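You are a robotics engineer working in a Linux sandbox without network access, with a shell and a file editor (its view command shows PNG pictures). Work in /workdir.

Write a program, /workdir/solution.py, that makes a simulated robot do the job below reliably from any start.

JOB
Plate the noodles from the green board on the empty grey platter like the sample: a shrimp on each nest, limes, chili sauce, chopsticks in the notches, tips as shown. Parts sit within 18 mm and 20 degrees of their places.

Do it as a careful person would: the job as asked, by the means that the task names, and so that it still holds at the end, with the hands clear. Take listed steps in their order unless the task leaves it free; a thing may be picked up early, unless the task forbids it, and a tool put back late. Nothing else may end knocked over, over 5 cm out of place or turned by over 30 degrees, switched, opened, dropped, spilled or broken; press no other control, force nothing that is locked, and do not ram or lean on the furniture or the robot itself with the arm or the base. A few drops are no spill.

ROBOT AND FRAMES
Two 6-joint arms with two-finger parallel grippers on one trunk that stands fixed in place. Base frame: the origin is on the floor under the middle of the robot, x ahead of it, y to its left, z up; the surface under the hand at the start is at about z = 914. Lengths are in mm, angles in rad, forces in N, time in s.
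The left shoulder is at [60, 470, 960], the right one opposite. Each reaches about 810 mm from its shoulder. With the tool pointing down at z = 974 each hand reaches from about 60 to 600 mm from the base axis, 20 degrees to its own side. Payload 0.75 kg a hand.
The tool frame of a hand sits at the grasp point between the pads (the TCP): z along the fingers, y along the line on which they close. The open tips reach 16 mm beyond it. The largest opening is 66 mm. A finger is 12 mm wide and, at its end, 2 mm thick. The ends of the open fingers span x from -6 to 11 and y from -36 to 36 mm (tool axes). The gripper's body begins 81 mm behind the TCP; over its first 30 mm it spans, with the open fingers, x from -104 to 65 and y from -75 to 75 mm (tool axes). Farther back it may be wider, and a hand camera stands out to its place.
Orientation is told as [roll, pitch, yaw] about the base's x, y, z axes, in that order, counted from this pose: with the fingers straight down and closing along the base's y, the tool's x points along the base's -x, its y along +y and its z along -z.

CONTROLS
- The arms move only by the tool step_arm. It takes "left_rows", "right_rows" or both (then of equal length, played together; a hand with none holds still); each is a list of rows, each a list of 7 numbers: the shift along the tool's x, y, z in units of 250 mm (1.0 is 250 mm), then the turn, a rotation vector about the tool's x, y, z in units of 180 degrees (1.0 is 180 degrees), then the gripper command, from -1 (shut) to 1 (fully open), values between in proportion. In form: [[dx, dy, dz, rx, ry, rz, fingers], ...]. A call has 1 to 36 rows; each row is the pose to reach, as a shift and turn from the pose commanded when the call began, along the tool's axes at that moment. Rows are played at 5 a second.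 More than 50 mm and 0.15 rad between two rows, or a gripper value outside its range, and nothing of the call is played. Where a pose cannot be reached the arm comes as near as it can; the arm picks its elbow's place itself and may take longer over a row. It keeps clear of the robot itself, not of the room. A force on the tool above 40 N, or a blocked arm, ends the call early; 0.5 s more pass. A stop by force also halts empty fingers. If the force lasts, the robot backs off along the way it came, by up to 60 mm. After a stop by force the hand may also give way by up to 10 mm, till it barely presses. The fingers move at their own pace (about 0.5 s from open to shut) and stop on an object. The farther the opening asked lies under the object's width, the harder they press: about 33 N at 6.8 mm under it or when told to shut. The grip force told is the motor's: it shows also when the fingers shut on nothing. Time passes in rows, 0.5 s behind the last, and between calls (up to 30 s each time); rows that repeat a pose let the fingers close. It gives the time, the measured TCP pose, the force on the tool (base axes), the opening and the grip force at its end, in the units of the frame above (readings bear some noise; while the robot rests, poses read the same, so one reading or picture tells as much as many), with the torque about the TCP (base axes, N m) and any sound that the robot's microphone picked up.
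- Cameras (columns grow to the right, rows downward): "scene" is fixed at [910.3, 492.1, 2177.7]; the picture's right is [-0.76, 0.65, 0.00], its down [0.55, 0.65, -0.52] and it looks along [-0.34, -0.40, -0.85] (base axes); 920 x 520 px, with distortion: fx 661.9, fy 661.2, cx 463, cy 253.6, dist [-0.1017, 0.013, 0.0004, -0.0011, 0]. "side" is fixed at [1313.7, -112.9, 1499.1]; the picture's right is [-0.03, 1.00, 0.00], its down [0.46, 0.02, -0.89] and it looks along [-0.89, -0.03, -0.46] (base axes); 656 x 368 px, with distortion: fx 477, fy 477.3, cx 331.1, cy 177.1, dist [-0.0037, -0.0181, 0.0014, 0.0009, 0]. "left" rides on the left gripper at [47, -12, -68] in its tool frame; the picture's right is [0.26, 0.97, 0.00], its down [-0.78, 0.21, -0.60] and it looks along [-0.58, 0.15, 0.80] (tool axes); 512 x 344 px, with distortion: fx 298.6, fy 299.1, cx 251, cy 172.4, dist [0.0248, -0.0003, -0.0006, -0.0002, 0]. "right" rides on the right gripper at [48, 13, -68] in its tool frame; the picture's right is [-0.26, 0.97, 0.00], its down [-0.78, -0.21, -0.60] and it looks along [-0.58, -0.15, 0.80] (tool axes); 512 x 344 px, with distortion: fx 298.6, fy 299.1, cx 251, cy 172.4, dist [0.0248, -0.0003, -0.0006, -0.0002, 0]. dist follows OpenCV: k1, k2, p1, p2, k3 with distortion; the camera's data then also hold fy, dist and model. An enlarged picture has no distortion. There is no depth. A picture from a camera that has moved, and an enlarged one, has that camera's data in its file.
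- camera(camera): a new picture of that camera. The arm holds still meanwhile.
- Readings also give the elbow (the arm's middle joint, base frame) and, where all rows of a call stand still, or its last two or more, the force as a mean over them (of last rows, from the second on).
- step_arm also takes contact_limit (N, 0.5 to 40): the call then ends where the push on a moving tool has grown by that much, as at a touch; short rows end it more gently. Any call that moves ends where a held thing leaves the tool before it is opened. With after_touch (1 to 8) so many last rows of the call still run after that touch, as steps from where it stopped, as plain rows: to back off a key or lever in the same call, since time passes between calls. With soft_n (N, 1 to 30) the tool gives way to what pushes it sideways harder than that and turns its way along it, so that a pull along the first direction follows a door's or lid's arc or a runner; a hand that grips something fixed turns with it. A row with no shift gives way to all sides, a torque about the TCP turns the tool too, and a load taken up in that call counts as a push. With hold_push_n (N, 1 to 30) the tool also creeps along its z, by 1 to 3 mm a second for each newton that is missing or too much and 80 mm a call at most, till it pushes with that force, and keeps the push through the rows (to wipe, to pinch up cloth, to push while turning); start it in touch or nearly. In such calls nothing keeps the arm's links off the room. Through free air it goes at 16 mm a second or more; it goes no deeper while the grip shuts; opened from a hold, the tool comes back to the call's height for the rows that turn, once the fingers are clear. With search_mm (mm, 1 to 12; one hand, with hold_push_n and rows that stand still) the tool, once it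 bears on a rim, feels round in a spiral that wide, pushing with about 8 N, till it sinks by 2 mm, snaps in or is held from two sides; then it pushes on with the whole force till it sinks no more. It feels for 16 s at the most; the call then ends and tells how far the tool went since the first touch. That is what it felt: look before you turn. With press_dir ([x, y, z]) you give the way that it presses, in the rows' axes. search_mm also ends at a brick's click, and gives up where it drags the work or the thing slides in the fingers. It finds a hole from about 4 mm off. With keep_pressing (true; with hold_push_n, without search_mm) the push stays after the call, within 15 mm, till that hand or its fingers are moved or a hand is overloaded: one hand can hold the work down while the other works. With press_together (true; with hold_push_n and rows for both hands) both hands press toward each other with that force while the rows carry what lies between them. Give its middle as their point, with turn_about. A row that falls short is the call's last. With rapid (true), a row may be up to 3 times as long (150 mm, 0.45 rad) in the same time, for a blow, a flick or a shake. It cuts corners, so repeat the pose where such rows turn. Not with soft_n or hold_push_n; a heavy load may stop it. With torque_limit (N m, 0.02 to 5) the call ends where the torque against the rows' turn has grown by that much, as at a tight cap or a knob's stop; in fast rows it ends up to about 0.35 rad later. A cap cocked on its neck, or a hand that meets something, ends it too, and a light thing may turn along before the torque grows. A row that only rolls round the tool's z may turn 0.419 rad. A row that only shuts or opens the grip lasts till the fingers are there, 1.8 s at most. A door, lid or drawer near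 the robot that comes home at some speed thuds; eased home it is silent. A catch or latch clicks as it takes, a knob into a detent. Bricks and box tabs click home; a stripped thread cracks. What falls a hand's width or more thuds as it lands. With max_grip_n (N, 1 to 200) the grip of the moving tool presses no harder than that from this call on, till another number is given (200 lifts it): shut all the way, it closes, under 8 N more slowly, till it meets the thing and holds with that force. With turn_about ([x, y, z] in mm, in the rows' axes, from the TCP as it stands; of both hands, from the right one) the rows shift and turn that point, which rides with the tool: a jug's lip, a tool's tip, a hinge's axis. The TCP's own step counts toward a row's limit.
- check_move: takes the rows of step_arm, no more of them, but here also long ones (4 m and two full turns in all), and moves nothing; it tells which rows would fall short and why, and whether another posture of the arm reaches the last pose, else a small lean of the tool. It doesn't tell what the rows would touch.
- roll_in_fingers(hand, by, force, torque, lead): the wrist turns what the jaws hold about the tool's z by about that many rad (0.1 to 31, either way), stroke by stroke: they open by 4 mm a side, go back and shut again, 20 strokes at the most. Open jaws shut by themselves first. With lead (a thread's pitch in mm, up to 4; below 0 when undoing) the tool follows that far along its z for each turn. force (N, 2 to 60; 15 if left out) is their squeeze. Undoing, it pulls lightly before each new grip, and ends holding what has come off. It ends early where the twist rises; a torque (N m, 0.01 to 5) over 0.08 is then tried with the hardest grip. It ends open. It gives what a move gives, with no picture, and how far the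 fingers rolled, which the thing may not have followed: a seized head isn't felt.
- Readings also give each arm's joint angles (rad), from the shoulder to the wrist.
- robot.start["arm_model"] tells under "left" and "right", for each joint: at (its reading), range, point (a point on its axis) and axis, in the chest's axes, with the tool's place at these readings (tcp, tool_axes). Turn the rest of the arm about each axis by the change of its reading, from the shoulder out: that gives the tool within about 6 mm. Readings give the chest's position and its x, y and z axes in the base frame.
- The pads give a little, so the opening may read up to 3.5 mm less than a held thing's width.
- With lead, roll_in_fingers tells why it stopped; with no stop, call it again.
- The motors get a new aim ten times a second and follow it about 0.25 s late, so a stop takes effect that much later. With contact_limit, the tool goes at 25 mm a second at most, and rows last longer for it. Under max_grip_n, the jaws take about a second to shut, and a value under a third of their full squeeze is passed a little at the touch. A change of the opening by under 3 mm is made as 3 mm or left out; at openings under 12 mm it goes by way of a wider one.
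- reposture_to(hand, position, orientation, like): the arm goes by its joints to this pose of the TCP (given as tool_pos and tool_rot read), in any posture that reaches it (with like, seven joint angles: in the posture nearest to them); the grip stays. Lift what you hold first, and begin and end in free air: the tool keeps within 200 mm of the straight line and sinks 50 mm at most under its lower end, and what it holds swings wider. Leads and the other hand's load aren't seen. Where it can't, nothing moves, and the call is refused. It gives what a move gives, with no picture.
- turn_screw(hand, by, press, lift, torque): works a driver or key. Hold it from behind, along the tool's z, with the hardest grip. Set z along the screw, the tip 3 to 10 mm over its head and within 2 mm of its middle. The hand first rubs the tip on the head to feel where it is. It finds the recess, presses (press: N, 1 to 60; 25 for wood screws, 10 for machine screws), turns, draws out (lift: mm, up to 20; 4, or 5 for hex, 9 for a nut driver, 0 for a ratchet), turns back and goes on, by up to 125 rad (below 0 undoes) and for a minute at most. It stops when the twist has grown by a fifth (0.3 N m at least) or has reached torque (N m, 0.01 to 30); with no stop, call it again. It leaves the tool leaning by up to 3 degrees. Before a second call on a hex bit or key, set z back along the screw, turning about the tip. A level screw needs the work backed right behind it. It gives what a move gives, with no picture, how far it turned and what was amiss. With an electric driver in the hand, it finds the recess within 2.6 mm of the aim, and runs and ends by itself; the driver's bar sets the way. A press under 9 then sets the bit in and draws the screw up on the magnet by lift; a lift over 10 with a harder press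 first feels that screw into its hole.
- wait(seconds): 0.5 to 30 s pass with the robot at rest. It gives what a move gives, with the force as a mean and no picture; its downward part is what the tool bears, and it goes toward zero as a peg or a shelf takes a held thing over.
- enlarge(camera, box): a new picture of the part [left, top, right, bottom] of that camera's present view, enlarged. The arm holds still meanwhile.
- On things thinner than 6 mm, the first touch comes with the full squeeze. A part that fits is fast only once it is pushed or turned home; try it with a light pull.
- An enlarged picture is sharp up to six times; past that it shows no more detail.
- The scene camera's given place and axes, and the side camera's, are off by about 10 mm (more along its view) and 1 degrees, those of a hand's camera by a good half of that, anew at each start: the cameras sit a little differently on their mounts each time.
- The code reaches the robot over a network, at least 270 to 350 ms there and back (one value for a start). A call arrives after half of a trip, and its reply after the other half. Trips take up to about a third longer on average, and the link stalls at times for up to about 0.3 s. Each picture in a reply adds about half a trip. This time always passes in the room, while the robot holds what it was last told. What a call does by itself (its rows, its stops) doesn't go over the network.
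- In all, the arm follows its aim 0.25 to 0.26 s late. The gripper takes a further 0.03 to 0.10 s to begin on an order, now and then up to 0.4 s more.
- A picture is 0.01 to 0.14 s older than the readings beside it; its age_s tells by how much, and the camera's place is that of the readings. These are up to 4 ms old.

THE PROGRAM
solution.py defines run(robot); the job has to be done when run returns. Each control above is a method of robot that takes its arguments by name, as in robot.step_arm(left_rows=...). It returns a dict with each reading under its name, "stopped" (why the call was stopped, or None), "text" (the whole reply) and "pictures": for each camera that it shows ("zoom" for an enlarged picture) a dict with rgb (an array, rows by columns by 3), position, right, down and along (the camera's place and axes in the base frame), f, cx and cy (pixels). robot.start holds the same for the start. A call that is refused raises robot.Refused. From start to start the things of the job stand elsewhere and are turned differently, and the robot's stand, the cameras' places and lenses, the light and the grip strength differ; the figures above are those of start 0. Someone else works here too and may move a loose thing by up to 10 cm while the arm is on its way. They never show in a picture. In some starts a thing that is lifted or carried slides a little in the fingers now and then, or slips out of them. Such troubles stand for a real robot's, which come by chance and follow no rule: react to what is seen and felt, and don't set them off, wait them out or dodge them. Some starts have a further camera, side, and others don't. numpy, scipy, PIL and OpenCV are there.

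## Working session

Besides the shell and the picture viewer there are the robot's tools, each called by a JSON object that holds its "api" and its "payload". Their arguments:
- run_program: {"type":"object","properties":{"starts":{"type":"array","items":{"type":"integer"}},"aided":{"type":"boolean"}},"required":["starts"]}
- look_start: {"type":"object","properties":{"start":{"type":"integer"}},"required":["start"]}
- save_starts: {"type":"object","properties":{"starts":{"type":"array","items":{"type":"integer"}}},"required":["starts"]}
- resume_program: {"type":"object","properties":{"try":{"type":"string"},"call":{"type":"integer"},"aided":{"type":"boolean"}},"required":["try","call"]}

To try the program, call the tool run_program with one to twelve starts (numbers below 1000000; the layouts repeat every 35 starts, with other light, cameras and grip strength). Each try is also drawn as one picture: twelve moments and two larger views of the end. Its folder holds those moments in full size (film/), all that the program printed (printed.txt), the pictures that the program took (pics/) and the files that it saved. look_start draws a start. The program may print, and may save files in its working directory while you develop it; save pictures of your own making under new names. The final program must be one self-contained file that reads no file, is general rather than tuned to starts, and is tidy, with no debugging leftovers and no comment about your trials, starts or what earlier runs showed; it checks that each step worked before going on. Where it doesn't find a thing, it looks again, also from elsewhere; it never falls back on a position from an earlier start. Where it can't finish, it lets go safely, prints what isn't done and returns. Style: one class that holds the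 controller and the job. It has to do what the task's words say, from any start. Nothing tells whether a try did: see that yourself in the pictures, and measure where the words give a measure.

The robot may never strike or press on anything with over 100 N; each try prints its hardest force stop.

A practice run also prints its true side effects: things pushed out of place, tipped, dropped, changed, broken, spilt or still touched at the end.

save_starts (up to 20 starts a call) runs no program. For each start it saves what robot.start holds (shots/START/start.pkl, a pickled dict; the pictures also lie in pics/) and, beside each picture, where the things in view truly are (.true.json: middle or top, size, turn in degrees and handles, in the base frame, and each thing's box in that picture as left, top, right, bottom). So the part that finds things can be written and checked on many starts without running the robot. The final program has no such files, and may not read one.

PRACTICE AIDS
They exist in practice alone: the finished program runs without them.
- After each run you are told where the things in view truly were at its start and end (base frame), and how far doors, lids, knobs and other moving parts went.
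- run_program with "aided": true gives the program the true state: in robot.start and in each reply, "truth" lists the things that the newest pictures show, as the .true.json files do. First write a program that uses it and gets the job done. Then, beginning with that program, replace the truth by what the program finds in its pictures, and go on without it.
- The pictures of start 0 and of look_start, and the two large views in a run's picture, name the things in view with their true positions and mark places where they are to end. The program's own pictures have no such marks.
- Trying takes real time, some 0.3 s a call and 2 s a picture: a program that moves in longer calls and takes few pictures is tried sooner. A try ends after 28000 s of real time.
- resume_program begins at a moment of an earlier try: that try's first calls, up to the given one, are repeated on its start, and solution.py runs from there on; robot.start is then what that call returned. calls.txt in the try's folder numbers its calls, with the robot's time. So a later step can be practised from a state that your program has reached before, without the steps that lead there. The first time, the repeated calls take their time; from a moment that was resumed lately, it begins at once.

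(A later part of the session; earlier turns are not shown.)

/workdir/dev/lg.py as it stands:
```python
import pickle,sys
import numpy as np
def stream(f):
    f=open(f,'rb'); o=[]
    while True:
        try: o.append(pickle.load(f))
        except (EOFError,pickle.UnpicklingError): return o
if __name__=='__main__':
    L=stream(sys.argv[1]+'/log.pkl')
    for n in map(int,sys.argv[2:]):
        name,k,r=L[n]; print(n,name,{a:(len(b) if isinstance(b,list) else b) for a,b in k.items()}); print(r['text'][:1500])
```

```bash
cd /workdir; cat src/b_see.py
```

```text
# The calibration is one vector. Each entry: its prior deviations.
CALIBRATION = {
    'scene': (12, 12, 20, 0.018, 0.018, 0.018),
    'platter': (25, 25, 0.08), 'board': (25, 25, 0.08),
    **{(hand, 'joints'): (0.012, 0.004, 0.005, 0.045, 0.035, 0.05) for hand in SIDE},
    **{(hand, 'base'): (5, 4, 1) for hand in SIDE},
    **{(hand, 'tool'): (0.8, 0.5, 0.5) for hand in SIDE},
    **{(hand, 'eye'): (4, 4, 7, 0.006, 0.006, 0.006) for hand in SIDE},
    **{(camera, 'shake'): (0.4, 0.4, 0.4, 0.002, 0.002, 0.002) for camera in ('scene', *SIDE)},
}
SLOT = {name: slice(end - len(CALIBRATION[name]), end)
        for name, end in zip(CALIBRATION, np.cumsum([len(entry) for entry in CALIBRATION.values()]))}
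RELAY_COST, SHOVE_COST = 2.0, 7.0
IN_HAND_NOISE = (2.5, 3, 2, 0.25, 0.14, 0.25)  # a smaller slide of a held part, in the tool's axes, is hardly believed


class Plater:
    """The controller and the job."""

    def __init__(self, robot):
        self.robot, self.readings, self.rng = robot, robot.start, np.random.default_rng(0)
        self.spread = np.diag(np.concatenate(list(CALIBRATION.values())) ** 2.0)
        self.state = np.zeros(len(self.spread))
        self.whites = {camera: [] for camera in ('scene', *SIDE)}
        self.mount = {hand: inverse(self.read_tool(hand)) @ camera_pose(robot.start['pictures'][hand]) for hand in SIDE}
        self.scene_mount = camera_pose(robot.start['pictures']['scene'])
        self.aim = {hand: joints_of(hand, self.read_tool(hand)) for hand in SIDE}
        self.grip, self.aim_spread = dict.fromkeys(SIDE, 1.0), dict.fromkeys(SIDE, AIM_SPREAD)
        self.things, self.held, self.failed_grips, self.tries = [], None, [], dict.fromkeys(KINDS, 0)
        self.grip_costs, self.relays, self.turnovers = {kind: grips.costs for kind, grips in GRIPS.items()}, 0, 0
        self.front_edge, self.notch_vote = (0, 0, 230), 0.0
        self.map_ground()

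    # -------------------------------------------------------------------------------------- where things are

    def read_tool(self, hand):
        axes = Rotation.from_euler('xyz', self.readings[hand + '_tool_rot']).as_matrix() @ DOWN
        return pose(axes, self.readings[hand + '_tool_pos'])

    def true_tool(self, hand, joints, state):
        tool = tool_of(hand, joints + state[..., SLOT[hand, 'joints']]) @ self.flange(hand, state)
        return shifted(tool, state[..., SLOT[hand, 'base']])

    @staticmethod
    def flange(hand, state):
        return pose(position=state[..., SLOT[hand, 'tool']]) @ twist(state[..., SLOT[hand, 'shake']])

    def tool(self, hand):
        """Where the tool truly is."""
        return self.true_tool(hand, joints_of(hand, self.read_tool(hand)), self.state)

    def joints_for(self, hand, tool):
        """The joint readings at which the tool is truly at this pose."""
        tool = shifted(tool, -self.state[SLOT[hand, 'base']]) @ inverse(self.flange(hand, self.state))
        return joints_of(hand, tool) - self.state[SLOT[hand, 'joints']]

    def eye(self, hand, state):
        return self.mount[hand] @ twist(state[..., SLOT[hand, 'eye']])

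    def camera(self, view, state):
        if view.name == 'scene':
            return view.told @ twist(state[..., SLOT['scene']] + state[..., SLOT['scene', 'shake']])
        joints = joints_of(view.name, view.told @ inverse(self.mount[view.name]))
        return self.true_tool(view.name, joints, state) @ self.eye(view.name, state)

    def tray(self, name, state=None):
        place = (self.state if state is None else state)[..., SLOT[name]]
        return pose(about(Z, place[..., 2]), place * (1, 1, 0) + COUNTER * Z)

    def nearest_tray(self, thing):
        return min(TRAYS, key=lambda name: (np.abs((inverse(self.tray(name)) @ thing.pose)[:2, 3]) - np.array(TRAY_SIZE[name]) / 2).max())

    def forget(self, name, value=0.0):
        slot = SLOT[name]
        self.state[slot], self.spread[slot], self.spread[:, slot] = value, 0, 0
        self.spread[slot, slot] = np.diag(np.square(CALIBRATION[name]))

    def map_ground(self):
        self.ground = np.full(MAP_SIZE[::-1], COUNTER, np.float32)
        for name, heights in RELIEFS.items():
            back = 2 * (inverse(self.tray(name)) @ pose(position=np.append(MAP_ORIGIN, 0)))[:2, [0, 1, 3]]
            back[:, 2] += np.array(heights.shape[::-1]) // 2
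            laid = cv2.warpAffine(heights, back, MAP_SIZE, flags=cv2.INTER_NEAREST | cv2.WARP_INVERSE_MAP)
            self.ground = np.maximum(self.ground, COUNTER + laid)
        x, y = np.meshgrid(*(np.arange(size, dtype=np.float32) + origin for size, origin in zip(MAP_SIZE, MAP_ORIGIN)))
        inland = x - np.polyval(self.front_edge, y)
        beside = transform(self.tray('platter'), TRAYS['platter'].pieces[0])[:, 1].min() - y
        self.room = np.minimum.reduce([inland, COUNTER_DEPTH - inland, 15 - beside]).astype(np.float32)
        heights = np.maximum(self.ground, COUNTER + np.interp(beside, *SAMPLE_PROFILE)).astype(np.float32)
        self.wider_ground = {margin: grown(heights, margin) for margin in (2, 6, 14)}
        self.wider_ground[14][inland > COUNTER_DEPTH + 20] = COUNTER + STOVE_TOP

    def others(self, thing):
        return [other for other in self.things if other is not thing]

    def knows(self, thing):
        return any(other is thing for other in self.things)

    def missing(self):
        known = [thing.kind for thing in self.things + [self.held] * bool(self.held)]
        return [name for name, kind in KINDS.items() if known.count(name) < kind.count]

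    def support(self, kind):
        """The height map that a part of this kind can lie on."""
        return with_things(self.ground, [thing for thing in self.things if kind == 'shrimp' and thing.kind == 'nest'])

    # -------------------------------------------------------------------------------------- seeing

    def picture(self, camera, points=None):
        """A new view; of the scene camera enlarged so that it just shows these points."""
        if points is None:
            picture = self.robot.camera(camera=camera)['pictures'][camera]
        else:
            lens = self.robot.start['pictures'][camera]
            seen = transform(inverse(self.scene_mount @ twist(self.state[SLOT['scene']])), points)
            flat = seen[:, :2] / seen[:, 2:]
            pixels = flat * (1 + lens['dist'][0] * (flat ** 2).sum(1, keepdims=True)) * lens['f'] + (lens['cx'], lens['cy'])
            whole = np.array(lens['rgb'].shape[1::-1])
            size = whole * np.clip((np.ptp(pixels, axis=0) / whole).max(), 1 / 6, 1)
            corner = np.clip((pixels.min(0) + pixels.max(0) - size) / 2, 0, whole - size)
            picture = self.robot.enlarge(camera=camera, box=[int(v) for v in (*corner, *(corner + size))])['pictures']['zoom']
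        view = develop(picture, self.whites[camera])
        view.name = camera
        self.whites[camera].append(view.white)
        self.forget((camera, 'shake'))
        view.pose, view.frame = self.camera(view, self.state), view.hidden
        if camera in SIDE:
            view.opening = self.readings[camera + '_gripper_width']
            self.hide_fingers(view)
        return view

    def finger_sights(self, view):
        dark = np.clip(-4 * view.colour[..., 2] - 1.4, view.chance['robot'], 1)
        return [Record(view=view, shape=shape, evidence=dark, hidden=view.frame, spacing=1,
                       place=lambda state, y=side * view.opening / 2: inverse(self.eye(view.name, state)) @ pose(position=y * Y))
                for side, shape in FINGERS.items()]

    def hide_fingers(self, view):
        view.hidden = view.frame | (cv2.dilate(view.black.view(np.uint8), np.ones((7, 7), np.uint8)) > 0)
        for sight in self.finger_sights(view):
            view.hidden |= silhouette(view, sight.shape, sight.place(self.state), 4)

    def fit_fingers(self, hand, views):
        """Find the place of a hand's camera on the hand, from the best of several first guesses."""
        fits = []
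        for view in views:
            view.hidden = view.frame
        sights = [sight for view in views[::2] for sight in self.finger_sights(view)]
        for guess in grid((-8, 0, 8), (-4, 4), (-9, 9)):
            self.forget((hand, 'eye'), np.append(guess, (0, 0, 0)))
            state, spread = fit_outlines(sights, self.state, self.spread, (12, 10, 8, 6, 4, 3, 2, 1, 0.7))
            fits.append((np.nan_to_num([sight.share for sight in sights]).mean(), state, spread))
        share, self.state, self.spread = max(fits, key=lambda fit: fit[0])
        self.fits = fits
        for view in views:
            self.hide_fingers(view)
        return share > 0.75

    def find_tray(self, view, name):
        """Find a tray anew, as a rectangle of its colour and size. The sample's platter shows less of the colour."""
        chance, spots = from_above(view, view.chance[name] * ~view.hidden, COUNTER + 12, 4)
        chance[spots[..., 0] < 250] = 0
        old, offsets = self.state[SLOT[name]].copy(), grid(*[np.arange(-240, 241, 4)] * 2)[:, ::-1]
        near = np.linalg.norm(spots - old[:2], axis=-1) < 150 if old.any() else spots[..., 0] < 620
        found = []
        for angle in old[2] + np.radians(np.arange(-90, 90, 2)):
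            out = (np.abs(offsets @ about(Z, angle)[:2, :2]) - np.array(TRAY_SIZE[name]) / 2).max(1).reshape(121, 121)
            inside, border, ring = out < 0, (out < 0) & (out > -20), (out > 4) & (out < 24)
            template = (inside / inside.sum() + border / border.sum()) / 2 - ring / ring.sum()
            score = cv2.filter2D(chance, -1, template, borderType=cv2.BORDER_CONSTANT)[near]
            found.append((score.max(), (*spots[near][score.argmax()], angle)))
        score, place = max(found)
        self.score = score
        if score > 0.35:
            riders = [thing for thing in self.things if self.nearest_tray(thing) == name]
            before = self.tray(name)
            self.forget(name, place)
            for thing in riders:
                thing.pose = self.tray(name) @ inverse(before) @ thing.pose
            self.map_ground()
        return score > 0.35

    def find_front_edge(self, view):
        """Find the gentle curve along which the bright counter begins."""
        curves, y = grid(np.arange(4) * 1e-4, np.arange(-0.21, 0.13, 0.015), np.arange(210, 350, 3)), np.arange(-300, 550, 20)
        points = np.stack(np.broadcast_arrays(curves @ np.vander(y, 3).T, y, COUNTER), -1)
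        bright = np.clip(1.3 + 4 * view.colour[..., 2], 0, 1)
        inside, outside = (lookup(bright, project(view, transform(inverse(view.pose), points + step * X))) for step in (4, -4))
        self.front_edge = curves[(inside - outside).mean(1).argmax()]
        self.map_ground()

    def cover(self, view, things, margin=3):
        hidden = view.hidden.copy()
        for thing in things:
            hidden |= silhouette(view, KINDS[thing.kind].shape, inverse(view.pose) @ thing.pose, margin)
        return hidden

    def screen(self, view, frame):
        """The pixels in which a tray may hide the foot of a thing that lies behind it, at this pose."""
        middle, hidden = frame[:3, 3], np.zeros_like(view.hidden)
        levels = height_at(self.ground, middle + np.outer((0, 10, 20, 25), unit((view.pose[:3, 3] - middle) * (1, 1, 0))))
        for name, shape in TRAYS.items() if levels[0] == COUNTER < levels.max() else ():
            hidden |= silhouette(view, shape, inverse(view.pose) @ self.tray(name)) & (view.chance[name] > 0.3)
        return hidden

    def tray_sights(self, view):
        """The platter is seen by the top of its rim, the board together with its dark sides."""
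        hidden = self.cover(view, self.things + [self.held] * bool(self.held))
        evidence = {name: np.exp(-((view.colour[..., :2] - np.float32(SURFACES[name][:2])) ** 2).sum(-1) / 0.013)
                    for name in TRAYS}
        evidence['board'] = np.clip(-5 * view.colour[..., 2] - 1.75, evidence['board'], 1)
        return [Record(name=name, view=view, shape=shape, hidden=hidden, spacing=4, evidence=evidence[name],
                       place=lambda state, name=name: inverse(self.camera(view, state)) @ self.tray(name, state))
                for name, shape in TRAYS.items()]

    def fit_trays(self, views, reaches):
        """Refine the calibration on the trays' outlines. Gives the sights that do not match."""
        sights = [sight for view in views for sight in self.tray_sights(view)]
        state, spread = fit_outlines(sights, self.state, self.spread, reaches)
        wrong = [sight for sight in sights if sight.share < 0.4]
        self.sights = sights
        if wrong:
            state, spread = fit_outlines([sight for sight in sights if sight.share >= 0.4], self.state, self.spread, reaches)
        for thing in self.things:
            nearest = self.nearest_tray(thing)
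            thing.pose = self.tray(nearest, state) @ inverse(self.tray(nearest)) @ thing.pose
        self.state, self.spread = state, spread
        for view in views:
            view.pose = self.camera(view, state)
        self.map_ground()
        return wrong

    def orient_board(self, view):
        """Turn the board's frame so that its rests lie under the red chopsticks."""
        strip = grid(np.arange(-130, 20, 2), np.arange(-105, -40), (REST_TOP + 4,))
        placed = inverse(view.pose) @ self.tray('board')
        here, opposite = (lookup(view.chance['red'], project(view, transform(placed, strip * (k, k, 1)))).sum() for k in (1, -1))
        if opposite > here:
            self.state[SLOT['board']][2] += np.pi
            self.map_ground()

    def weigh_notches(self, view):
        """Add to the vote on which end of the platter has the notches: there the rim's brightness varies."""
        rims = np.array([grid(end * np.arange(96, 147), side * np.array([80.5, 82, 83.5]), (17,))
                         for end in (1, -1) for side in (1, -1)])
        pixels = project(view, transform(inverse(view.pose) @ self.tray('platter'), rims))
        if not lookup(self.cover(view, self.things).view(np.uint8), pixels, cv2.INTER_NEAREST).any():
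            light = lookup(view.colour, pixels)[..., 2].reshape(2, 2, -1, 3)
            variation = np.abs(light[:, :, 3:] - light[:, :, :-3]).mean((1, 2, 3))
            self.notch_vote += np.log(variation[0] / variation[1])

    def quality(self, view, thing, hidden):
        """The share of a thing that is in view, and how well that share matches (1 is best)."""
        placed = inverse(view.pose) @ thing.pose
        evidence = evidence_for(view, thing.kind, hidden)
        match, area = agreement(view, thing.kind, evidence, placed)
        evidence[~hidden] = NEUTRAL + 1
        visible = agreement(view, thing.kind, evidence, placed)[0]
        return visible / area, match / max(visible, 1e-6) / (1 - NEUTRAL)

    def seat(self, thing):
        """Lay a thing level on its support where it cannot be leaning, or hardly is. Gives whether it lies level."""
        shape, heights = KINDS[thing.kind].shape, self.support(thing.kind)
        level = levelled(shape, thing.pose, heights)
        even = np.ptp(height_at(heights, transform(level, shape.skin * (1.1, 1.1, 1)))) < 1
        offset = np.abs((transform(level, shape.skin) - transform(thing.pose, shape.skin))[:, 2]).max()
        if offset < (12 if even else 4):
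            thing.pose = level
        return thing.pose is level

    def polish(self, view, thing, hidden):
        """Fit a thing's outline, and rate how well the thing then explains the picture."""
        level = thing is not self.held and self.seat(thing)
        kind, placed = KINDS[thing.kind], inverse(view.pose) @ thing.pose
        evidence = np.minimum(evidence_for(view, thing.kind, view.frame).max(-1), 1)
        sight = Record(view=view, shape=kind.shape, evidence=evidence, hidden=hidden, spacing=2,
                       place=lambda step: placed @ twist(step))
        doubt = kind.doubt * ((1, 1, 0.2, 0.2, 0.2, 1) if level else (1, 1, 0.3, 0.6, 0.6, 1) if thing is self.held else 1)
        step = fit_outlines([sight], np.zeros(6), np.diag(doubt ** 2), (3, 3, 2, 2, 1.5, 1.2))[0]
        if sight.share > 0.35:
            thing.pose = thing.pose @ twist(step)
            if level:
                self.seat(thing)
        thing.edge, (thing.visible, thing.match) = np.nan_to_num(sight.share), self.quality(view, thing, hidden)
        thing.score = thing.visible * (thing.match + thing.edge - 0.9) + 0.1 * seated(thing.kind, thing.pose)
        return thing

    def locate(self, view, kind, starts, hidden):
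        """The part that explains the picture best, near these poses or, where it fits badly, in another posture."""
        best = self.best_fit(view, kind, starts, hidden)
        if kind in POSTURES and best.edge < 0.7 and best.match > 0.3:
            other = self.best_fit(view, kind, pose(POSTURES[kind].reshape(-1, 3, 3), best.pose[:3, 3]), hidden)
            best = other if other.score > best.score + 0.15 else best
        return best

    def best_fit(self, view, kind, starts, hidden):
        """The part that explains the picture best, of those that lie stable near these poses."""
        shape, evidence, heights, back = KINDS[kind].shape, evidence_for(view, kind, hidden), self.support(kind), inverse(view.pose)
        area, fits = agreement(view, kind, evidence, back @ starts)[1].mean() * (1 - NEUTRAL), []

        def judge(poses):
            poses = lowered(shape, poses, heights)
            steady = seated(kind, poses) - wobble(shape, poses, heights)
            return poses, agreement(view, kind, evidence, back @ poses)[0] / area + 0.1 * steady
        untilted = climb(judge, starts, KINDS[kind].play * (1, 1, 1, 0, 0, 1), 9, self.rng)
        for found in (*untilted[:2], *climb(judge, starts, KINDS[kind].play, 11, self.rng)[:3]):
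            if kind == 'lime':  # of one that lies on its skin, the face toward the robot counts as the upper one
                found = min(found, found @ LIME_FLIP,
                            key=lambda frame: min(lean(frame), 1.6) - 0.01 * frame[:3, 2] @ unit(homeward(frame[:3, 3])))
            if kind == 'stick':
                slid = found @ pose(position=np.outer(np.arange(-30, 31), Y))
                drift = np.linalg.norm(slid[:, None, :3, 3] - starts[:, :3, 3], axis=-1).min(1)
                found = slid[(agreement(view, kind, evidence, back @ slid)[0] / area - 0.002 * drift).argmax()]
            fits.append(self.polish(view, Record(kind=kind, pose=found, overturned=None), hidden))
            fits[-1].score -= 0.1 * wobble(shape, lowered(shape, fits[-1].pose, heights), heights)
        return max(fits, key=lambda fit: fit.score)

    def in_front(self, view, thing):
        distance = [np.linalg.norm(other.pose[:3, 3] - view.pose[:3, 3]) - 2 * other.pose[2, 3]
                    for other in (thing, *self.things)]
        nearer = [other for other, d in zip(self.things, distance[1:]) if d < distance[0] and other is not thing]
        return nearer + [self.held] * bool(self.held)

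    def track(self, view, thing, focus):
        """Drop a thing that is gone, and follow one that has clearly moved or is in focus."""
        hidden, before = self.cover(view, self.in_front(view, thing)) | self.screen(view, thing.pose), thing.pose
        (visible, match), distance = self.quality(view, thing, hidden), np.linalg.norm(before[:3, 3] - view.pose[:3, 3])
        if visible < (0.12 if focus else 0.3) or not focus and self.quality(view, thing, view.frame)[0] < 0.97:
            return
        best = self.polish(view, Record(kind=thing.kind, pose=before), hidden)
        if best.edge < 0.8 or best.match < 0.85 or lean(best.pose) > 0.05 or thing.kind == 'stick':
            starts = shifted(before, self.rng.normal(0, 4, (4, 3)) * (1, 1, 0)) if thing.kind == 'lime' else before[None]
            found = self.locate(view, thing.kind, starts, hidden)
            best = found if found.score > best.score + (0.03 if focus else 0.15) else best
        old, new = project(view, transform(inverse(view.pose) @ np.array([before, best.pose]), KINDS[thing.kind].shape.skin))
        swing = difference(before, best.pose)[3:]
        thing.match, thing.edge = best.match, best.edge
        if best.match < (0.25 if thing.kind == 'nest' else 0.5) or focus and best.edge < 0.5:
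            if match < 0.1 or not focus:
                self.things = self.others(thing)
        elif focus or np.linalg.norm(new - old, axis=1).max() * distance / view.f > 3.5:
            thing.pose, thing.overturned = best.pose, thing.overturned if np.linalg.norm(swing) < 1 else None
            if focus and thing.kind == 'lime' and lean(thing.pose) < 0.7:
                self.check_face(view, thing, hidden)
        if thing.kind == 'shrimp' and np.linalg.norm(swing) < 0.15:
            trust = 1 if best.edge > 0.8 else 0 if focus else 0.3  # a faint outline tells little of its turn
            thing.pose = pose(before[:3, :3] @ turn(trust * swing), thing.pose[:3, 3])

    def check_face(self, view, lime, hidden):
        """Note whether a lime shows its plain cut face, not the lined one of the sample. (None: not seen yet.)"""
        face, shifts = inverse(view.pose) @ lime.pose @ LIME_FACE, grid(*[np.linspace(-2.5, 2.5, 11)] * 2, (0,))
        pixels = project(view, transform(face, LIME_LINES.reshape(-1, 3, 3) + shifts[:, None, None]))
        clear = ~lookup(hidden.view(np.uint8), pixels, cv2.INTER_NEAREST).any((0, 2))
        facing = -unit(face[:3, 3]) @ face[:3, 2]
        if facing > 0.22 and clear.mean() > 0.5:
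            whiter = lookup(view.colour, pixels[:, clear])[..., 1] @ (0.5, -1, 0.5)
            lime.lines = whiter.clip(-0.1, 0.1).mean(1).max(), facing
            lime.overturned = whiter.clip(-0.1, 0.1).mean(1).max() < 0.035 * facing and self.turnovers < 5

    def detect(self, view, least):
        """Look for the parts that are not known yet. Colour and outline together have to match at least this well."""
        for name in self.missing():
            hidden = self.cover(view, [thing for thing in self.things if (name, thing.kind) != ('shrimp', 'nest')], 1)
            for starts in islice(self.guesses(view, name, hidden), KINDS[name].count + 2):
                thing = self.locate(view, name, starts, hidden | self.screen(view, starts[0]))
                if thing.visible > 0.5 and thing.match > 0.6 and thing.edge > 0.25 and thing.match + thing.edge > least:
                    hidden = hidden | self.cover(view, [thing], 1)
                    if self.quality(view, thing, view.hidden)[0] > 0.95:
                        self.things.append(thing)
                if name not in self.missing():
                    break

    def guesses(self, view, name, hidden):
        """For each likely place of a part, as seen from above, yield starting poses."""
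        kind, heights = KINDS[name], self.support(name)[::2, ::2]
        evidence = evidence_for(view, name, hidden)[..., 0] * ~hidden
        if name == 'shrimp':
            evidence += view.chance['red'] * ~hidden
        elif name != 'stick':
            evidence = evidence_for(view, name, hidden).max(-1) * ~hidden
        above, spots = from_above(view, evidence, heights + kind.half, 2)
        above[self.room[::2, ::2] < 8] = 0
        above[np.linalg.norm(spots - view.pose[:2, 3], axis=-1) > view.f / 0.6] = 0
        angles, size = np.linspace(0, 2 * np.pi, 90 if name == 'stick' else 1, endpoint=False), 57 if name == 'stick' else 16
        response, angle_at = np.zeros((2, *above.shape))
        for angle in angles:
            points = kind.shape.points[kind.shape.parts == 0] if name == 'stick' else kind.shape.points
            template = np.zeros((2 * size + 1,) * 2, np.float32)
            hull = cv2.convexHull(np.round((points @ about(Z, angle).T)[:, :2] / 2 + size).astype(np.int32))
            cv2.fillConvexPoly(template, hull, 1)
            fit = cv2.filter2D(above, -1, template / template.sum(), borderType=cv2.BORDER_CONSTANT)
            response, angle_at = np.maximum(fit, response), np.where(fit > response, angle, angle_at)
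        while response.max() > 0.3:
            at = np.unravel_index(response.argmax(), response.shape)
            spot, angle = np.append(spots[at], heights[at] + kind.half), angle_at[at]
            local = (spots - spots[at]) @ about(Z, angle)[:2, :2]
            response[np.linalg.norm(local / ((12, 130) if name == 'stick' else 36), axis=-1) < 1] = 0
            sight = (view.pose[:3, 3] - spot) / (view.pose[2, 3] - spot[2])
            if name == 'shrimp' and height_at(self.support(name), spot + 30 * sight[None])[0] > heights[at] + 20:
                spot = spot + 30 * sight  # what seems to lie behind a nest lies on it
            if name == 'stick':
                yield np.array([pose(about(Z, angle + back * np.pi), spot - 50 * back * about(Z, angle)[:, 1] + rise * sight)
                                for back, rise in product((0, 1), (0, 7, 14))])
            else:
                yield pose(about(Z, np.linspace(0, 2 * np.pi, 2 if kind.round else 8, endpoint=False)), spot)

    def misplaced_trays(self, view):
        """Refine the calibration on a view. Gives the names of the trays that it does not show in their places."""
        for name in TRAYS:
            self.spread[SLOT[name], SLOT[name]] += np.diag(np.square([0.4, 0.4, 0.002]))
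        return [sight.name for sight in self.fit_trays([view], (4, 3, 2, 1.5))]
```

```bash
cd /workdir/dev; export OMP_NUM_THREADS=1; cat mk.sh; cat k1.py; cat replay.py; cat harness.py; ./mk.sh; time python k1.py 6 16 3 2>&1 | tail -70
```

```text
#!/bin/bash
cd /workdir/src; cat $(ls [a-z]_*.py) > ../dev/sol.py
# kinematic dry run of the planner on the true layouts
import os,sys,time,pickle,json; t0=time.time()
from sol import *
np.set_printoptions(linewidth=220,suppress=True,precision=1)
NAME={'noodle nest':'nest','jumbo shrimp':'shrimp','lime wedge':'lime','chili sauce dish':'dish','red chopstick':'stick'}
def layout(s):
    P=Plater(Record(start=pickle.load(open(f'/workdir/shots/{s}/start.pkl','rb')))); T={}
    for c in('scene','side','left','right'):
        try: L=json.load(open(f'/workdir/shots/{s}/pics/000_{c}.true.json'))['things']
        except FileNotFoundError: continue
        for t in L: T[t['name'],tuple(t['centre'])]=t
    T=list(T.values())
    if s==16 and not any(t['name']=='oblong platter' for t in T): T.append(dict(name='oblong platter',centre=[526,-71,923],yaw=-165))
    if s==16 and not any(t['name']=='garnish board' for t in T): T.append(dict(name='garnish board',centre=[461,296,926],yaw=-88))
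    for n,k in(('oblong platter','platter'),('garnish board','board')):
        t=[t for t in T if t['name']==n][0]; P.state[SLOT[k]]=*t['centre'][:2],np.radians(t['yaw'])
    P.front_edge=(1e-4,-.02,min(P.state[SLOT['board']][0]-190,305)); P.map_ground()
    for t in T:
        if t['name'] in NAME:
            k=NAME[t['name']]; sh=KINDS[k].shape; tilt=t['tilt'] if t['tilt']<90 else abs(t['tilt']-120); R=about(Z,np.radians(t['yaw']+180*(t['tilt']>=90)))
            az=np.linspace(0,2*np.pi,72); C=pose(turn(np.radians(tilt)*np.c_[np.cos(az),np.sin(az),0*az])@R,t['centre']); C=lowered(sh,C,P.ground)
            P.things.append(Record(kind=k,pose=C[C[:,2,3].argmin()],overturned=k=='lime' and (t['tilt']>=90 or 'FLIP' in os.environ)))
    return P
if __name__=='__main__':
 print('import',time.time()-t0,{k:len(g.costs) for k,g in GRIPS.items()})
 for s in map(int,sys.argv[1:]):
    try: P=layout(s)
    except IndexError: print(s,'no truth'); continue
    t0=time.time(); o=[]
    for r in range(30):
        pl=P.places()
        if all(p.thing for p in pl): break
        m=P.next_move(pl)
        if not m: o.append('STUCK '+str([p.kind for p in pl if not p.thing])); break
        if m.path is not None:
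            th=m.thing; d=(m.path[-1]-m.path[0])[:3,3]*(1,1,0); d*=1-7/np.linalg.norm(d); th.pose=levelled(KINDS[th.kind].shape,shifted(th.pose,d),P.ground); o.append(f'{th.kind[:2]}{m.hand[0].upper()}~{m.cost:.0f}{d[:2].round()}t{180-np.degrees(lean(m.path[0])):.0f}'); continue
        g=P.choose_grip(m); th=m.thing; G=inverse(th.pose)@g.tool; tools=m.goal@m.turns.poses@G
        c=P.strain(m.hand,tools,g.opening,g.width,P.obstacles([t for t in P.things if t is not th]))+m.turns.costs
        o+=bool(th.kind in('lime',) or m.cost>5.5)*[f"{th.kind[:2]}{m.hand[0].upper()}{'' if m.final else '^' if m.turns is TURN_OVER.get(m.thing.kind) else '>'}{m.cost:.0f}[{180-np.degrees(lean(g.tool)):.0f},{180-np.degrees(lean(tools[c.argmin()])):.0f}{'' if th.kind not in('shrimp','lime') else ',w%.0f'%g.width}]"]; th.pose=m.goal; th.overturned&=m.turns is not TURN_OVER.get(th.kind)
    print(s,len(P.things),r,f'{time.time()-t0:.0f}s',' '.join(o),flush=True)
"""feeds logged replies to the program"""
from harness import *
import lg
class Replay:
    class Refused(Exception): pass
    def __init__(s,folder):
        s.L=lg.stream(f'/workdir/runs/{folder}/log.pkl'); s.start=s.L[0][2]; s.n=0; s.truth=s.start.get('truth'); s.t0=time.time()
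    def get(s,n):
        r=dict(s.L[n][2]); r['pictures']={c:dict(p,rgb=cv2.imdecode(p['rgb'],1)) for c,p in r['pictures'].items()}
        if r['pictures']: s.truth=r.get('truth')
        return r
    def __getattr__(s,name):
        def f(**k):
            s.n+=1; assert s.L[s.n][0]==name,(s.n,name,s.L[s.n][0]); return s.get(s.n)
        return f
def fix(s,folder):
    if hasattr(s,'white'):
        import glob; W=pickle.load(open(min(glob.glob(f'/workdir/runs/{folder}/st*.pkl')),'rb'))['white']; s.whites={c:[w]*7 for c,w in W.items()}
def restored(folder,n,cls=Plater):
    R=Replay(folder); D=pickle.load(open(f'/workdir/runs/{folder}/st{n:03d}.pkl','rb')); D.pop('grip_costs',0); R.n=D.pop('n'); R.truth=D.pop('truth'); s=cls(R); s.__dict__.update(D); fix(s,folder); s.map_ground(); return s
def view_at(s,n):
    R=s.robot; k=n
    while R.L[k][0] in('camera','enlarge'): k-=1
    s.readings=R.L[k][2]; R.n=n-1; name,a,_=R.L[n]
    return s.picture(a['camera'],None if name=='camera' else np.array([[400,0,914.],[500,100,914]]))
"""development wrapper: logs everything, the controller itself never sees the truth"""
import pickle,time,traceback,sys
from sol import *
import sol,viz
np.set_printoptions(linewidth=220,suppress=True,precision=1)
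NAME={'noodle nest':'nest','jumbo shrimp':'shrimp','lime wedge':'lime','chili sauce dish':'dish','red chopstick':'stick'}
class Log:
    def __init__(s,robot,start=None):
        s.r=robot; s.start=start or robot.start; s.Refused=robot.Refused; s.n=0; s.truth=s.start.get('truth'); s.f=open('log.pkl','wb'); pickle.dump(('start',{},s.start),s.f); s.t0=time.time()
    def __getattr__(s,name):
        def f(**k):
            r=getattr(s.r,name)(**k); s.n+=1; q=dict(r); q['pictures']={}
            for c,p in r.get('pictures',{}).items():
                q['pictures'][c]=dict(p,rgb=cv2.imencode('.png',p['rgb'])[1]); s.truth=r.get('truth')
            pickle.dump((name,k,q),s.f); s.f.flush(); return r
        return f
OUT=None; SNAP=False
def say(*a):
    global OUT
    OUT=OUT or open('dbg.txt','w'); print(*a,file=OUT,flush=True)
class Dbg(Plater):
    mv=None; sights=()
    def play(s,hand,aims,**k):
        s.mv=s.mv or open('moves.pkl','wb'); s.played=aims; return super().play(hand,aims,**k)
    def tag(s): return f"[{s.robot.n} {s.readings['t']:.0f}s]"
    def move(s,hand,w,pace,**k):
        q0=joints_of(hand,s.read_tool(hand)); a0=s.aim[hand]; s.played=[]; ok=super().move(hand,w,pace,**k); pickle.dump(dict(hand=hand,q0=q0,a0=a0,aims=np.array(s.played),a1=s.aim[hand],q1=joints_of(hand,s.read_tool(hand)),ok=ok,pace=pace,held=s.held and s.held.kind,n=s.robot.n),s.mv); s.mv.flush(); T=s.within_reach(hand,w[-1]); M=s.tool(hand)
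        say(s.tag(),'   move',hand[0],pace,'to',T[:3,3],'err',M[:3,3]-T[:3,3],f'{np.degrees(np.linalg.norm(difference(T,M)[3:])):.1f}',f'up {s.upward_push(hand):.1f}','w',s.readings[hand+'_gripper_width'],s.readings[hand+'_finger_force'],(s.readings['stopped'] or '')[:70],'SHORT'*('out of reach' in s.readings['text']),s.readings.get('sound') or s.readings.get('sounds') or ''); return ok
    def set_fingers(s,hand,o,**k):
        w=super().set_fingers(hand,o,**k); say(s.tag(),'   fingers',round(o,1),'->',w,s.readings[hand+'_finger_force'],(s.readings['stopped'] or '')[:60]); return w
    def cmp(s,t):
        T=[x for x in s.robot.truth or [] if NAME.get(x['name'])==t.kind]
        if not T: return ''
        G=s.gauge(); p=transform(G,t.pose[None,:3,3])[0]; x=min(T,key=lambda x:np.linalg.norm(p-x['centre']))
        return f"err {p-x['centre']} yaw {0 if KINDS[t.kind].round else np.degrees(wrapped(np.arctan2(t.pose[1,0],t.pose[0,0])+heading(G)-np.radians(x['yaw']))):.0f} tilt {np.degrees(lean(t.pose)):.0f}/{x['tilt']}"
    def gauge(s):
        s.tt=getattr(s,'tt',{})
        for x in (s.robot.start.get('truth') or [])*(not s.tt)+(s.robot.truth or []): s.tt[x['name']]=np.array(x['centre'],float)
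        try: A=np.array([s.tt['oblong platter'],s.tt['garnish board']])[:,:2]
        except KeyError: return np.eye(4)
        B=np.array([s.tray('platter')[:2,3],s.tray('board')[:2,3]]); a=np.arctan2(*(A[1]-A[0])[::-1])-np.arctan2(*(B[1]-B[0])[::-1]); R=about(Z,a)
        return pose(R,np.append(A.mean(0),0)-R@np.append(B.mean(0),0))
    def snap(s,view):
        if 'L' not in s.robot.__dict__ and SNAP: cv2.imwrite(f'v{s.robot.n:03d}.jpg',viz.draw(s,view),[1,85])
    def misplaced_trays(s,view):
        w=super().misplaced_trays(view); say(s.tag(),'  see',view.name,' '.join(f'{x.name[0]}{x.share*10:.0f}' for x in s.sights if x.share==x.share),'WRONG'*len(w))
        if s.held: s.snap(view)
        return w
    def track(s,view,t,focus):
        old=t.pose.copy(); super().track(view,t,focus); d=difference(old,t.pose); d[5]*=not KINDS[t.kind].round
        if not s.knows(t): say(f'        LOST {t.kind} {old[:3,3]} m{t.match:.2f}',s.cmp(t))
        elif np.linalg.norm(d[:3])>2.5 or np.linalg.norm(d[3:])>.15 or focus: say(f'        upd {t.kind} {t.pose[:3,3]} by {np.linalg.norm(d[:3]):.1f}/{np.degrees(np.linalg.norm(d[3:])):.0f} m{t.match:.2f} e{t.edge:.2f} {s.cmp(t)}',*(['lines',np.round(t.__dict__.pop('lines'),3).tolist(),'OVERTURNED'*int(bool(t.overturned))] if hasattr(t,'lines') else []))
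        if focus: s.snap(view)
    def detect(s,view,least=1.05):
        n=len(s.things); super().detect(view,least); s.snap(view)
        for t in s.things[n:]: say(f'        NEW {t.kind} {t.pose[:3,3]} m{t.match:.2f} e{t.edge:.2f} {s.cmp(t)}')
    def check_held(s,view):
        old=s.held.in_hand; super().check_held(view); d=difference(old,s.held.in_hand); say(s.tag(),'  held',s.held.kind,'shift(tool)',s.held.in_hand[:3,3]-old[:3,3],'turn',np.degrees(old[:3,:3]@d[3:]),f'm{s.held.match:.2f} e{s.held.edge:.2f}',s.cmp(s.held))
    def calibrate(s):
        ok=super().calibrate(); G=s.gauge(); say(s.tag(),'calibrated',ok,'vote',round(s.notch_vote,1),' '.join(f'{x.name[0]}{x.share*10:.0f}' for x in s.sights if x.share==x.share),'gauge',G[:2,3],'edge',np.polyval(s.front_edge,[-300,100,500]),*[np.degrees(s.state[SLOT[h,'joints']]) for h in SIDE]); return ok
    def dump(s):
        D={k:v for k,v in s.__dict__.items() if k not in('robot','mv','sights','ground','wider_ground','focus','room','fits')}
        D['things']=[Record(**{k:(None if k=='view' else v) for k,v in t.__dict__.items()}) for t in s.things]
        D['readings']={k:v for k,v in s.readings.items() if k!='pictures'}; D['n']=s.robot.n; D['truth']=s.robot.truth
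        pickle.dump(D,open(f'st{s.robot.n:03d}.pkl','wb'))
    @classmethod
    def resumed(cls,robot,folder,n):
        import lg
        D=pickle.load(open(f'/workdir/runs/{folder}/st{n:03d}.pkl','rb')); start=pickle.load(open(f'/workdir/runs/{folder}/log.pkl','rb'))[2]
        robot=Log(robot,start); D.pop('grip_costs',0); robot.n=D.pop('n'); robot.truth=D.pop('truth'); s=cls(robot); s.__dict__.update(D); s.map_ground(); [t.__dict__.setdefault('overturned',False) for t in s.things]; return s
    def next_move(s,places):
        s.dump(); t0=time.time(); m=super().next_move(places); say(s.tag(),'PLACES',''.join('x' if p.thing else '-' for p in places),'missing',s.missing(),f'real {time.time()-s.robot.t0:.0f}s')
        if m: s.focus=m.thing; say(s.tag(),'MOVE',m.thing.kind,m.hand,'shove' if m.path is not None else 'final' if m.final else 'flip' if m.turns is TURN_OVER.get(m.thing.kind) else 'relay',f'cost {m.cost:.1f}',m.thing.pose[:3,3],f'lean {np.degrees(lean(m.thing.pose)):.0f}','->',(m.goal if m.path is None else m.path[-1])[:3,3],s.cmp(m.thing))
        return m
    def rescue(s,spot):
        s.dump(); m=super().rescue(spot)
        if m: say(s.tag(),'MOVE',m.thing.kind,m.hand,'shove' if m.path is not None else 'relay',f'cost {m.cost:.1f}',m.thing.pose[:3,3],f'lean {np.degrees(lean(m.thing.pose)):.0f}','->',(m.goal if m.path is None else m.path[-1])[:3,3],s.cmp(m.thing),'RESCUE')
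        return m
    def inspect(s,t): say(s.tag(),'INSPECT',t.kind,t.pose[:3,3]); super().inspect(t)
    def search(s): say(s.tag(),'SEARCH',s.missing()); super().search()
    def choose_grip(s,m,near=None):
        g=super().choose_grip(m,near); say(s.tag(),'  grip',g and f'w{g.width} tilt {180-np.degrees(lean(g.tool)):.0f} at {g.tool[:3,3]}'); return g
    def pick(s,m):
        ok=super().pick(m)
        if not ok: say(s.tag(),'PICK FAILED')
        return ok
def run(robot,cls=Dbg):
    try:
        P=cls(Log(robot)); e=P.work(); print('empty:',[p.kind for p in e or []]); say('END',[p.kind for p in e or []])
    except Exception: say(traceback.format_exc()); print(traceback.format_exc()[-600:])

def resume(robot,folder,n):
    try:
        P=Dbg.resumed(robot,folder,n); P.calibrate=lambda:True; P.notch_vote=abs(P.notch_vote); P.dump=lambda:None; e=P.work(); print('empty:',[p.kind for p in e or []]); say('END',[p.kind for p in e or []])
    except Exception: say(traceback.format_exc()); print(traceback.format_exc()[-600:])
import 1.837895154953003 {'nest': 52, 'dish': 52, 'lime': 372, 'shrimp': 1072, 'stick': 936}
6 11 19 46s neL>7[0,0] shL>9[0,0,w44] shR7[40,47,w44] shL>6[0,0,w44] liL>11[16,16,w52] liR9[41,41,w22] liL>6[33,33,w22] liR2[25,25,w22]
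16 11 18 44s neL>7[0,0] shL>13[0,0,w44] shR10[48,55,w44] shL>7[0,0,w44] liL>12[8,8,w22] liR11[49,49,w22] liL5[48,48,w52]
3 11 17 49s liL5[2,32,w52] liL^20[48,42,w52] liL1[8,8,w22] stL>7[24,24] stL>6[24,24]
real	2m22.000s
user	2m12.263s
sys	0m11.594s
```

```bash
cd /workdir/dev; cat hb.py he.py hs.py rp.py; ls ../runs | tr '\n' ' '; du -sh ../runs; df -h /workdir | tail -1
```

```text
# raw hand-view measurements: python hb.py kind out.pkl runs...
from bm import *
def job(a):
    d,kind=a; f=os.path.basename(d); T=open(d+'/dbg.txt').read(); out=[]; R=Replay(f)
    B=re.split(r'\n(?=\[\d+ \d+s\] MOVE )',T)[1:]
    for b in B:
        h=b.split('\n')[0].split(); n=int(h[0][1:])
        if h[3]!=kind or h[5]=='shove' or (f[-3:]=='286' and n>260): continue
        D=pickle.load(open(f'{d}/st{n:03d}.pkl','rb')); D.pop('n'); D.pop('truth'); R.truth=None; s=Dbg(R); s.__dict__.update(D); fix(s,f); s.map_ground(); hand=h[4]
        p=np.array(re.search(r'\[ *([-\d.]+) +([-\d.]+) +([-\d.]+) *\] lean',b).groups(),float); t=min((t for t in s.things if t.kind==kind),key=lambda t:np.linalg.norm(t.pose[:3,3]-p))
        phase='look'; ih=None
        for k in range(n+1,len(R.L)):
            name,a,r=R.L[k]
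            if name=='enlarge': break
            if name=='step_arm':
                s.readings=r; w=r[hand+'_gripper_width']
                if 'max_grip_n' in a: ih=inverse(s.tool(hand))@t.pose; ih[1,3]=t.pose[1,3]*0+ih[1,3]; w0=w; phase='held'; s.things=s.others(t); s.held=t
                elif phase=='held' and abs(w-w0)>5:
                    if w<w0: break
                    phase='after'; s.held=None; t.pose=levelled(KINDS[kind].shape,s.tool(hand)@ih,s.support(kind)); s.things.append(t)
                continue
            if a['camera']!=hand: break
            v=view_at(s,k); s.tt={x['name']:np.array(x['centre'],float) for x in R.start['truth']+R.truth}; X=truth_of(s,kind)
            if phase=='held': t.in_hand=ih; t.pose=s.tool(hand)@ih
            else: s.fit_trays([v],(4,3,2,1.5))
            if not X: continue
            x=min(X,key=lambda x:np.linalg.norm(err(s,t,x)[:3])); e0=err(s,t,x); before=t.pose
            C=[]; P=s.polish; s.polish=lambda *a:(C.append(P(*a)),C[-1])[1]
            if phase=='held': Plater.check_held(s,v); best=t
            else:
                hidden=s.cover(v,s.in_front(v,t))|s.screen(v,t.pose); m0=s.quality(v,t,hidden); Plater.track(s,v,t,True); best=max(C,key=lambda c:c.score+.03*(c is C[0])) if C else None
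            s.polish=P
            if best: out.append(dict(run=f[-3:],k=k,phase=phase,e0=e0,e1=err(s,best,x),m=best.match,e=best.edge,vis=best.visible,m0=None if phase=='held' else m0[1],ground=t.pose[2,3]-KINDS[kind].half-COUNTER,cam=np.degrees(np.arccos(-v.pose[2,2]))))
            t.pose=before
            if not s.knows(t) and phase!='held': s.things.append(t)
    return out
if __name__=='__main__':
    ds=sorted(sum([glob.glob(f'/workdir/runs/{a}*') for a in sys.argv[3:]],[]))
    pickle.dump(sum(Pool(2).map(job,[(d,sys.argv[1]) for d in ds if d[-3:]!='264'],1),[]),open(sys.argv[2],'wb'))
import re,glob,sys,numpy as np
np.set_printoptions(suppress=True,linewidth=200)
kind=sys.argv[1]; O={}
for d in sorted(sum([glob.glob(f'/workdir/runs/{a}*') for a in sys.argv[2:]],[])):
    first=False
    for l in open(d+'/dbg.txt'):
        m=re.search(r'grip w([\d.]+) tilt (\d+)',l)
        if m: w,tilt=float(m[1]),float(m[2]); first=True
        m=re.search(rf'held {kind} shift\(tool\) \[(.*?)\] turn \[(.*?)\] m([-\d.]+) e([\d.]+) err \[(.*?)\] yaw (-?\d+) tilt (\d+)/(\d+)',l)
        if m and first:
            first=False; t=np.array(m[2].split(),float); sh=np.array(m[1].split(),float); e=np.array(m[5].split(),float); y=(float(m[6])+90)%180-90
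            O.setdefault((w,tilt>20),[]).append([y,y+t[2],t[0],t[1],*sh,np.hypot(*e[:2]),float(m[7]),float(m[8])%120,float(m[3])])
for k,v in sorted(O.items()):
    v=np.array(v); p=lambda c:np.percentile(v[:,c],[5,25,50,75,95]).round()
    print(k,len(v),'meas',p(0),'plan',p(1),'rx',p(2),'ry',p(3),'tilt est',p(8),'true',p(9)); print('      shift',p(4),p(5),p(6),'err',p(7))
import pickle,sys,numpy as np
np.set_printoptions(linewidth=200,suppress=True,precision=1)
rms=lambda a: np.sqrt(np.mean(np.square(a)))
for f in sys.argv[1:]:
    O=pickle.load(open(f,'rb')); print(f,len(O))
    A=[o for o in O if np.linalg.norm(o['e0'][:3])>25]; print(' absent m',np.round(sorted(o['m'] for o in A),2)[-6:]*100,'m0',np.round(sorted(o['m0'] or 0 for o in A),2)[-4:]*100)
    O=[o for o in O if np.linalg.norm(o['e0'][:3])<=25]
    for ph in('look','held','after'):
        Q=[o for o in O if o['phase']==ph]; print(' ',ph,len(Q),'lowest m',np.sort([o['m'] for o in Q])[:6]*100,'m0',np.sort([o['m0'] or 0 for o in Q])[:4]*100)
        for lo,hi in((0,.3),(.3,.5),(.5,.65),(.65,.8),(.8,2)):
            q=[o for o in Q if lo<=o['e']<hi]
            if q: print(f'    edge {lo}-{hi} n{len(q):3d}',*[f"{n}: xy {rms([np.linalg.norm(o[n][:2]) for o in q]):.1f} z {rms([o[n][2] for o in q]):.1f} yaw {rms([o[n][3] for o in q]):.1f} tilt {rms([o[n][4] for o in q]):.1f} |" for n in('e0','e1')])
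# python rp.py run n_state n_end show,show,... -> replays from a dumped state, overlays to /tmp/m.png
import os,sys,glob; 
from replay import *
import harness
from mont import mont
class Stop(Exception): pass
def replay(f,n,end,show,cls=Dbg,out=sys.stdout):
    d=os.path.basename(sorted(glob.glob(f'/workdir/runs/*{f}'))[-1]); os.chdir('/tmp'); harness.OUT=out
    s=restored(d,n,cls); s.dump=lambda:None; ims={}
    D=pickle.load(open(f'/workdir/runs/{d}/st{n:03d}.pkl','rb'))
    if 'grip_costs' in D and all(len(v)==len(GRIPS[k].costs) for k,v in D['grip_costs'].items()): s.grip_costs=D['grip_costs']
    def snap(v):
        if s.robot.n in show: im=cv2.resize(viz.draw(s,v),(600,400)); cv2.putText(im,str(s.robot.n),(5,20),0,.6,(0,0,255),2); ims[s.robot.n]=im
        if s.robot.n>=end: raise Stop
    s.snap=snap
    try:
        while 1:
            m=s.next_move(s.places()); s.tries[m.thing.kind]+=1
            if m.path is not None: s.shove(m)
            elif s.pick(m): s.put(m); s.relays=0 if m.final else s.relays+1
            s.survey()
    except (Stop,AssertionError) as e: print(repr(e))
    if ims: cv2.imwrite('/tmp/m.png',mont(list(ims.values()),2 if len(ims)<5 else 3))
    return s
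if __name__=='__main__': replay(sys.argv[1],int(sys.argv[2]),int(sys.argv[3]),list(map(int,sys.argv[4].split(','))),out=open('/tmp/rp.txt','w'))
003_start3 004_start3 005_start1 006_start0 006_start12 006_start20 006_start28 006_start3 006_start31 006_start7 006_start9 007_start0 007_start12 007_start9 008_start40 008_start41 008_start42 009_start0 010_start0 010_start7 011_start7 012_start7 013_start7 014_start7 015_start7 016_start7 017_start0 017_start12 017_start4 017_start7 018_start0 019_start0 019_start1 019_start10 019_start12 019_start2 019_start3 019_start4 019_start5 019_start7 019_start8 020_start0 020_start1 020_start10 020_start11 020_start12 020_start13 020_start2 020_start3 020_start5 020_start6 020_start8 020_start9 021_start11 021_start117 021_start12 021_start152 021_start187 021_start43 021_start44 021_start46 021_start47 021_start8 021_start82 021_start9 022_start11 022_start12 022_start152 022_start43 022_start46 022_start8 022_start82 022_start9 023_start210 023_start211 023_start213 023_start214 023_start215 023_start216 023_start219 023_start221 023_start223 023_start236 024_start247 024_start253 024_start259 024_start261 024_start263 024_start264 024_start268 024_start269 024_start274 024_start277 025_start286 025_start288 025_start290 025_start296 025_start298 025_start299 025_start306 025_start311 026_start321 026_start329 026_start331 026_start333 026_start341 026_start346 026_start348 026_start349 027_start356 027_start361 027_start364 027_start366 027_start376 027_start391 027_start401 027_start411 028_start420 028_start421 028_start422 028_start423 028_start424 028_start425 028_start427 028_start429 029_start454 029_start458 029_start463 029_start468 029_start489 029_start493 030_start465 030_start524 031_start467 031_start470 031_start472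 031_start474 031_start475 031_start476 031_start477 031_start559 032_start470 033_start401 13G	../runs
/dev/vda        252G   15G   67G  19% /
```

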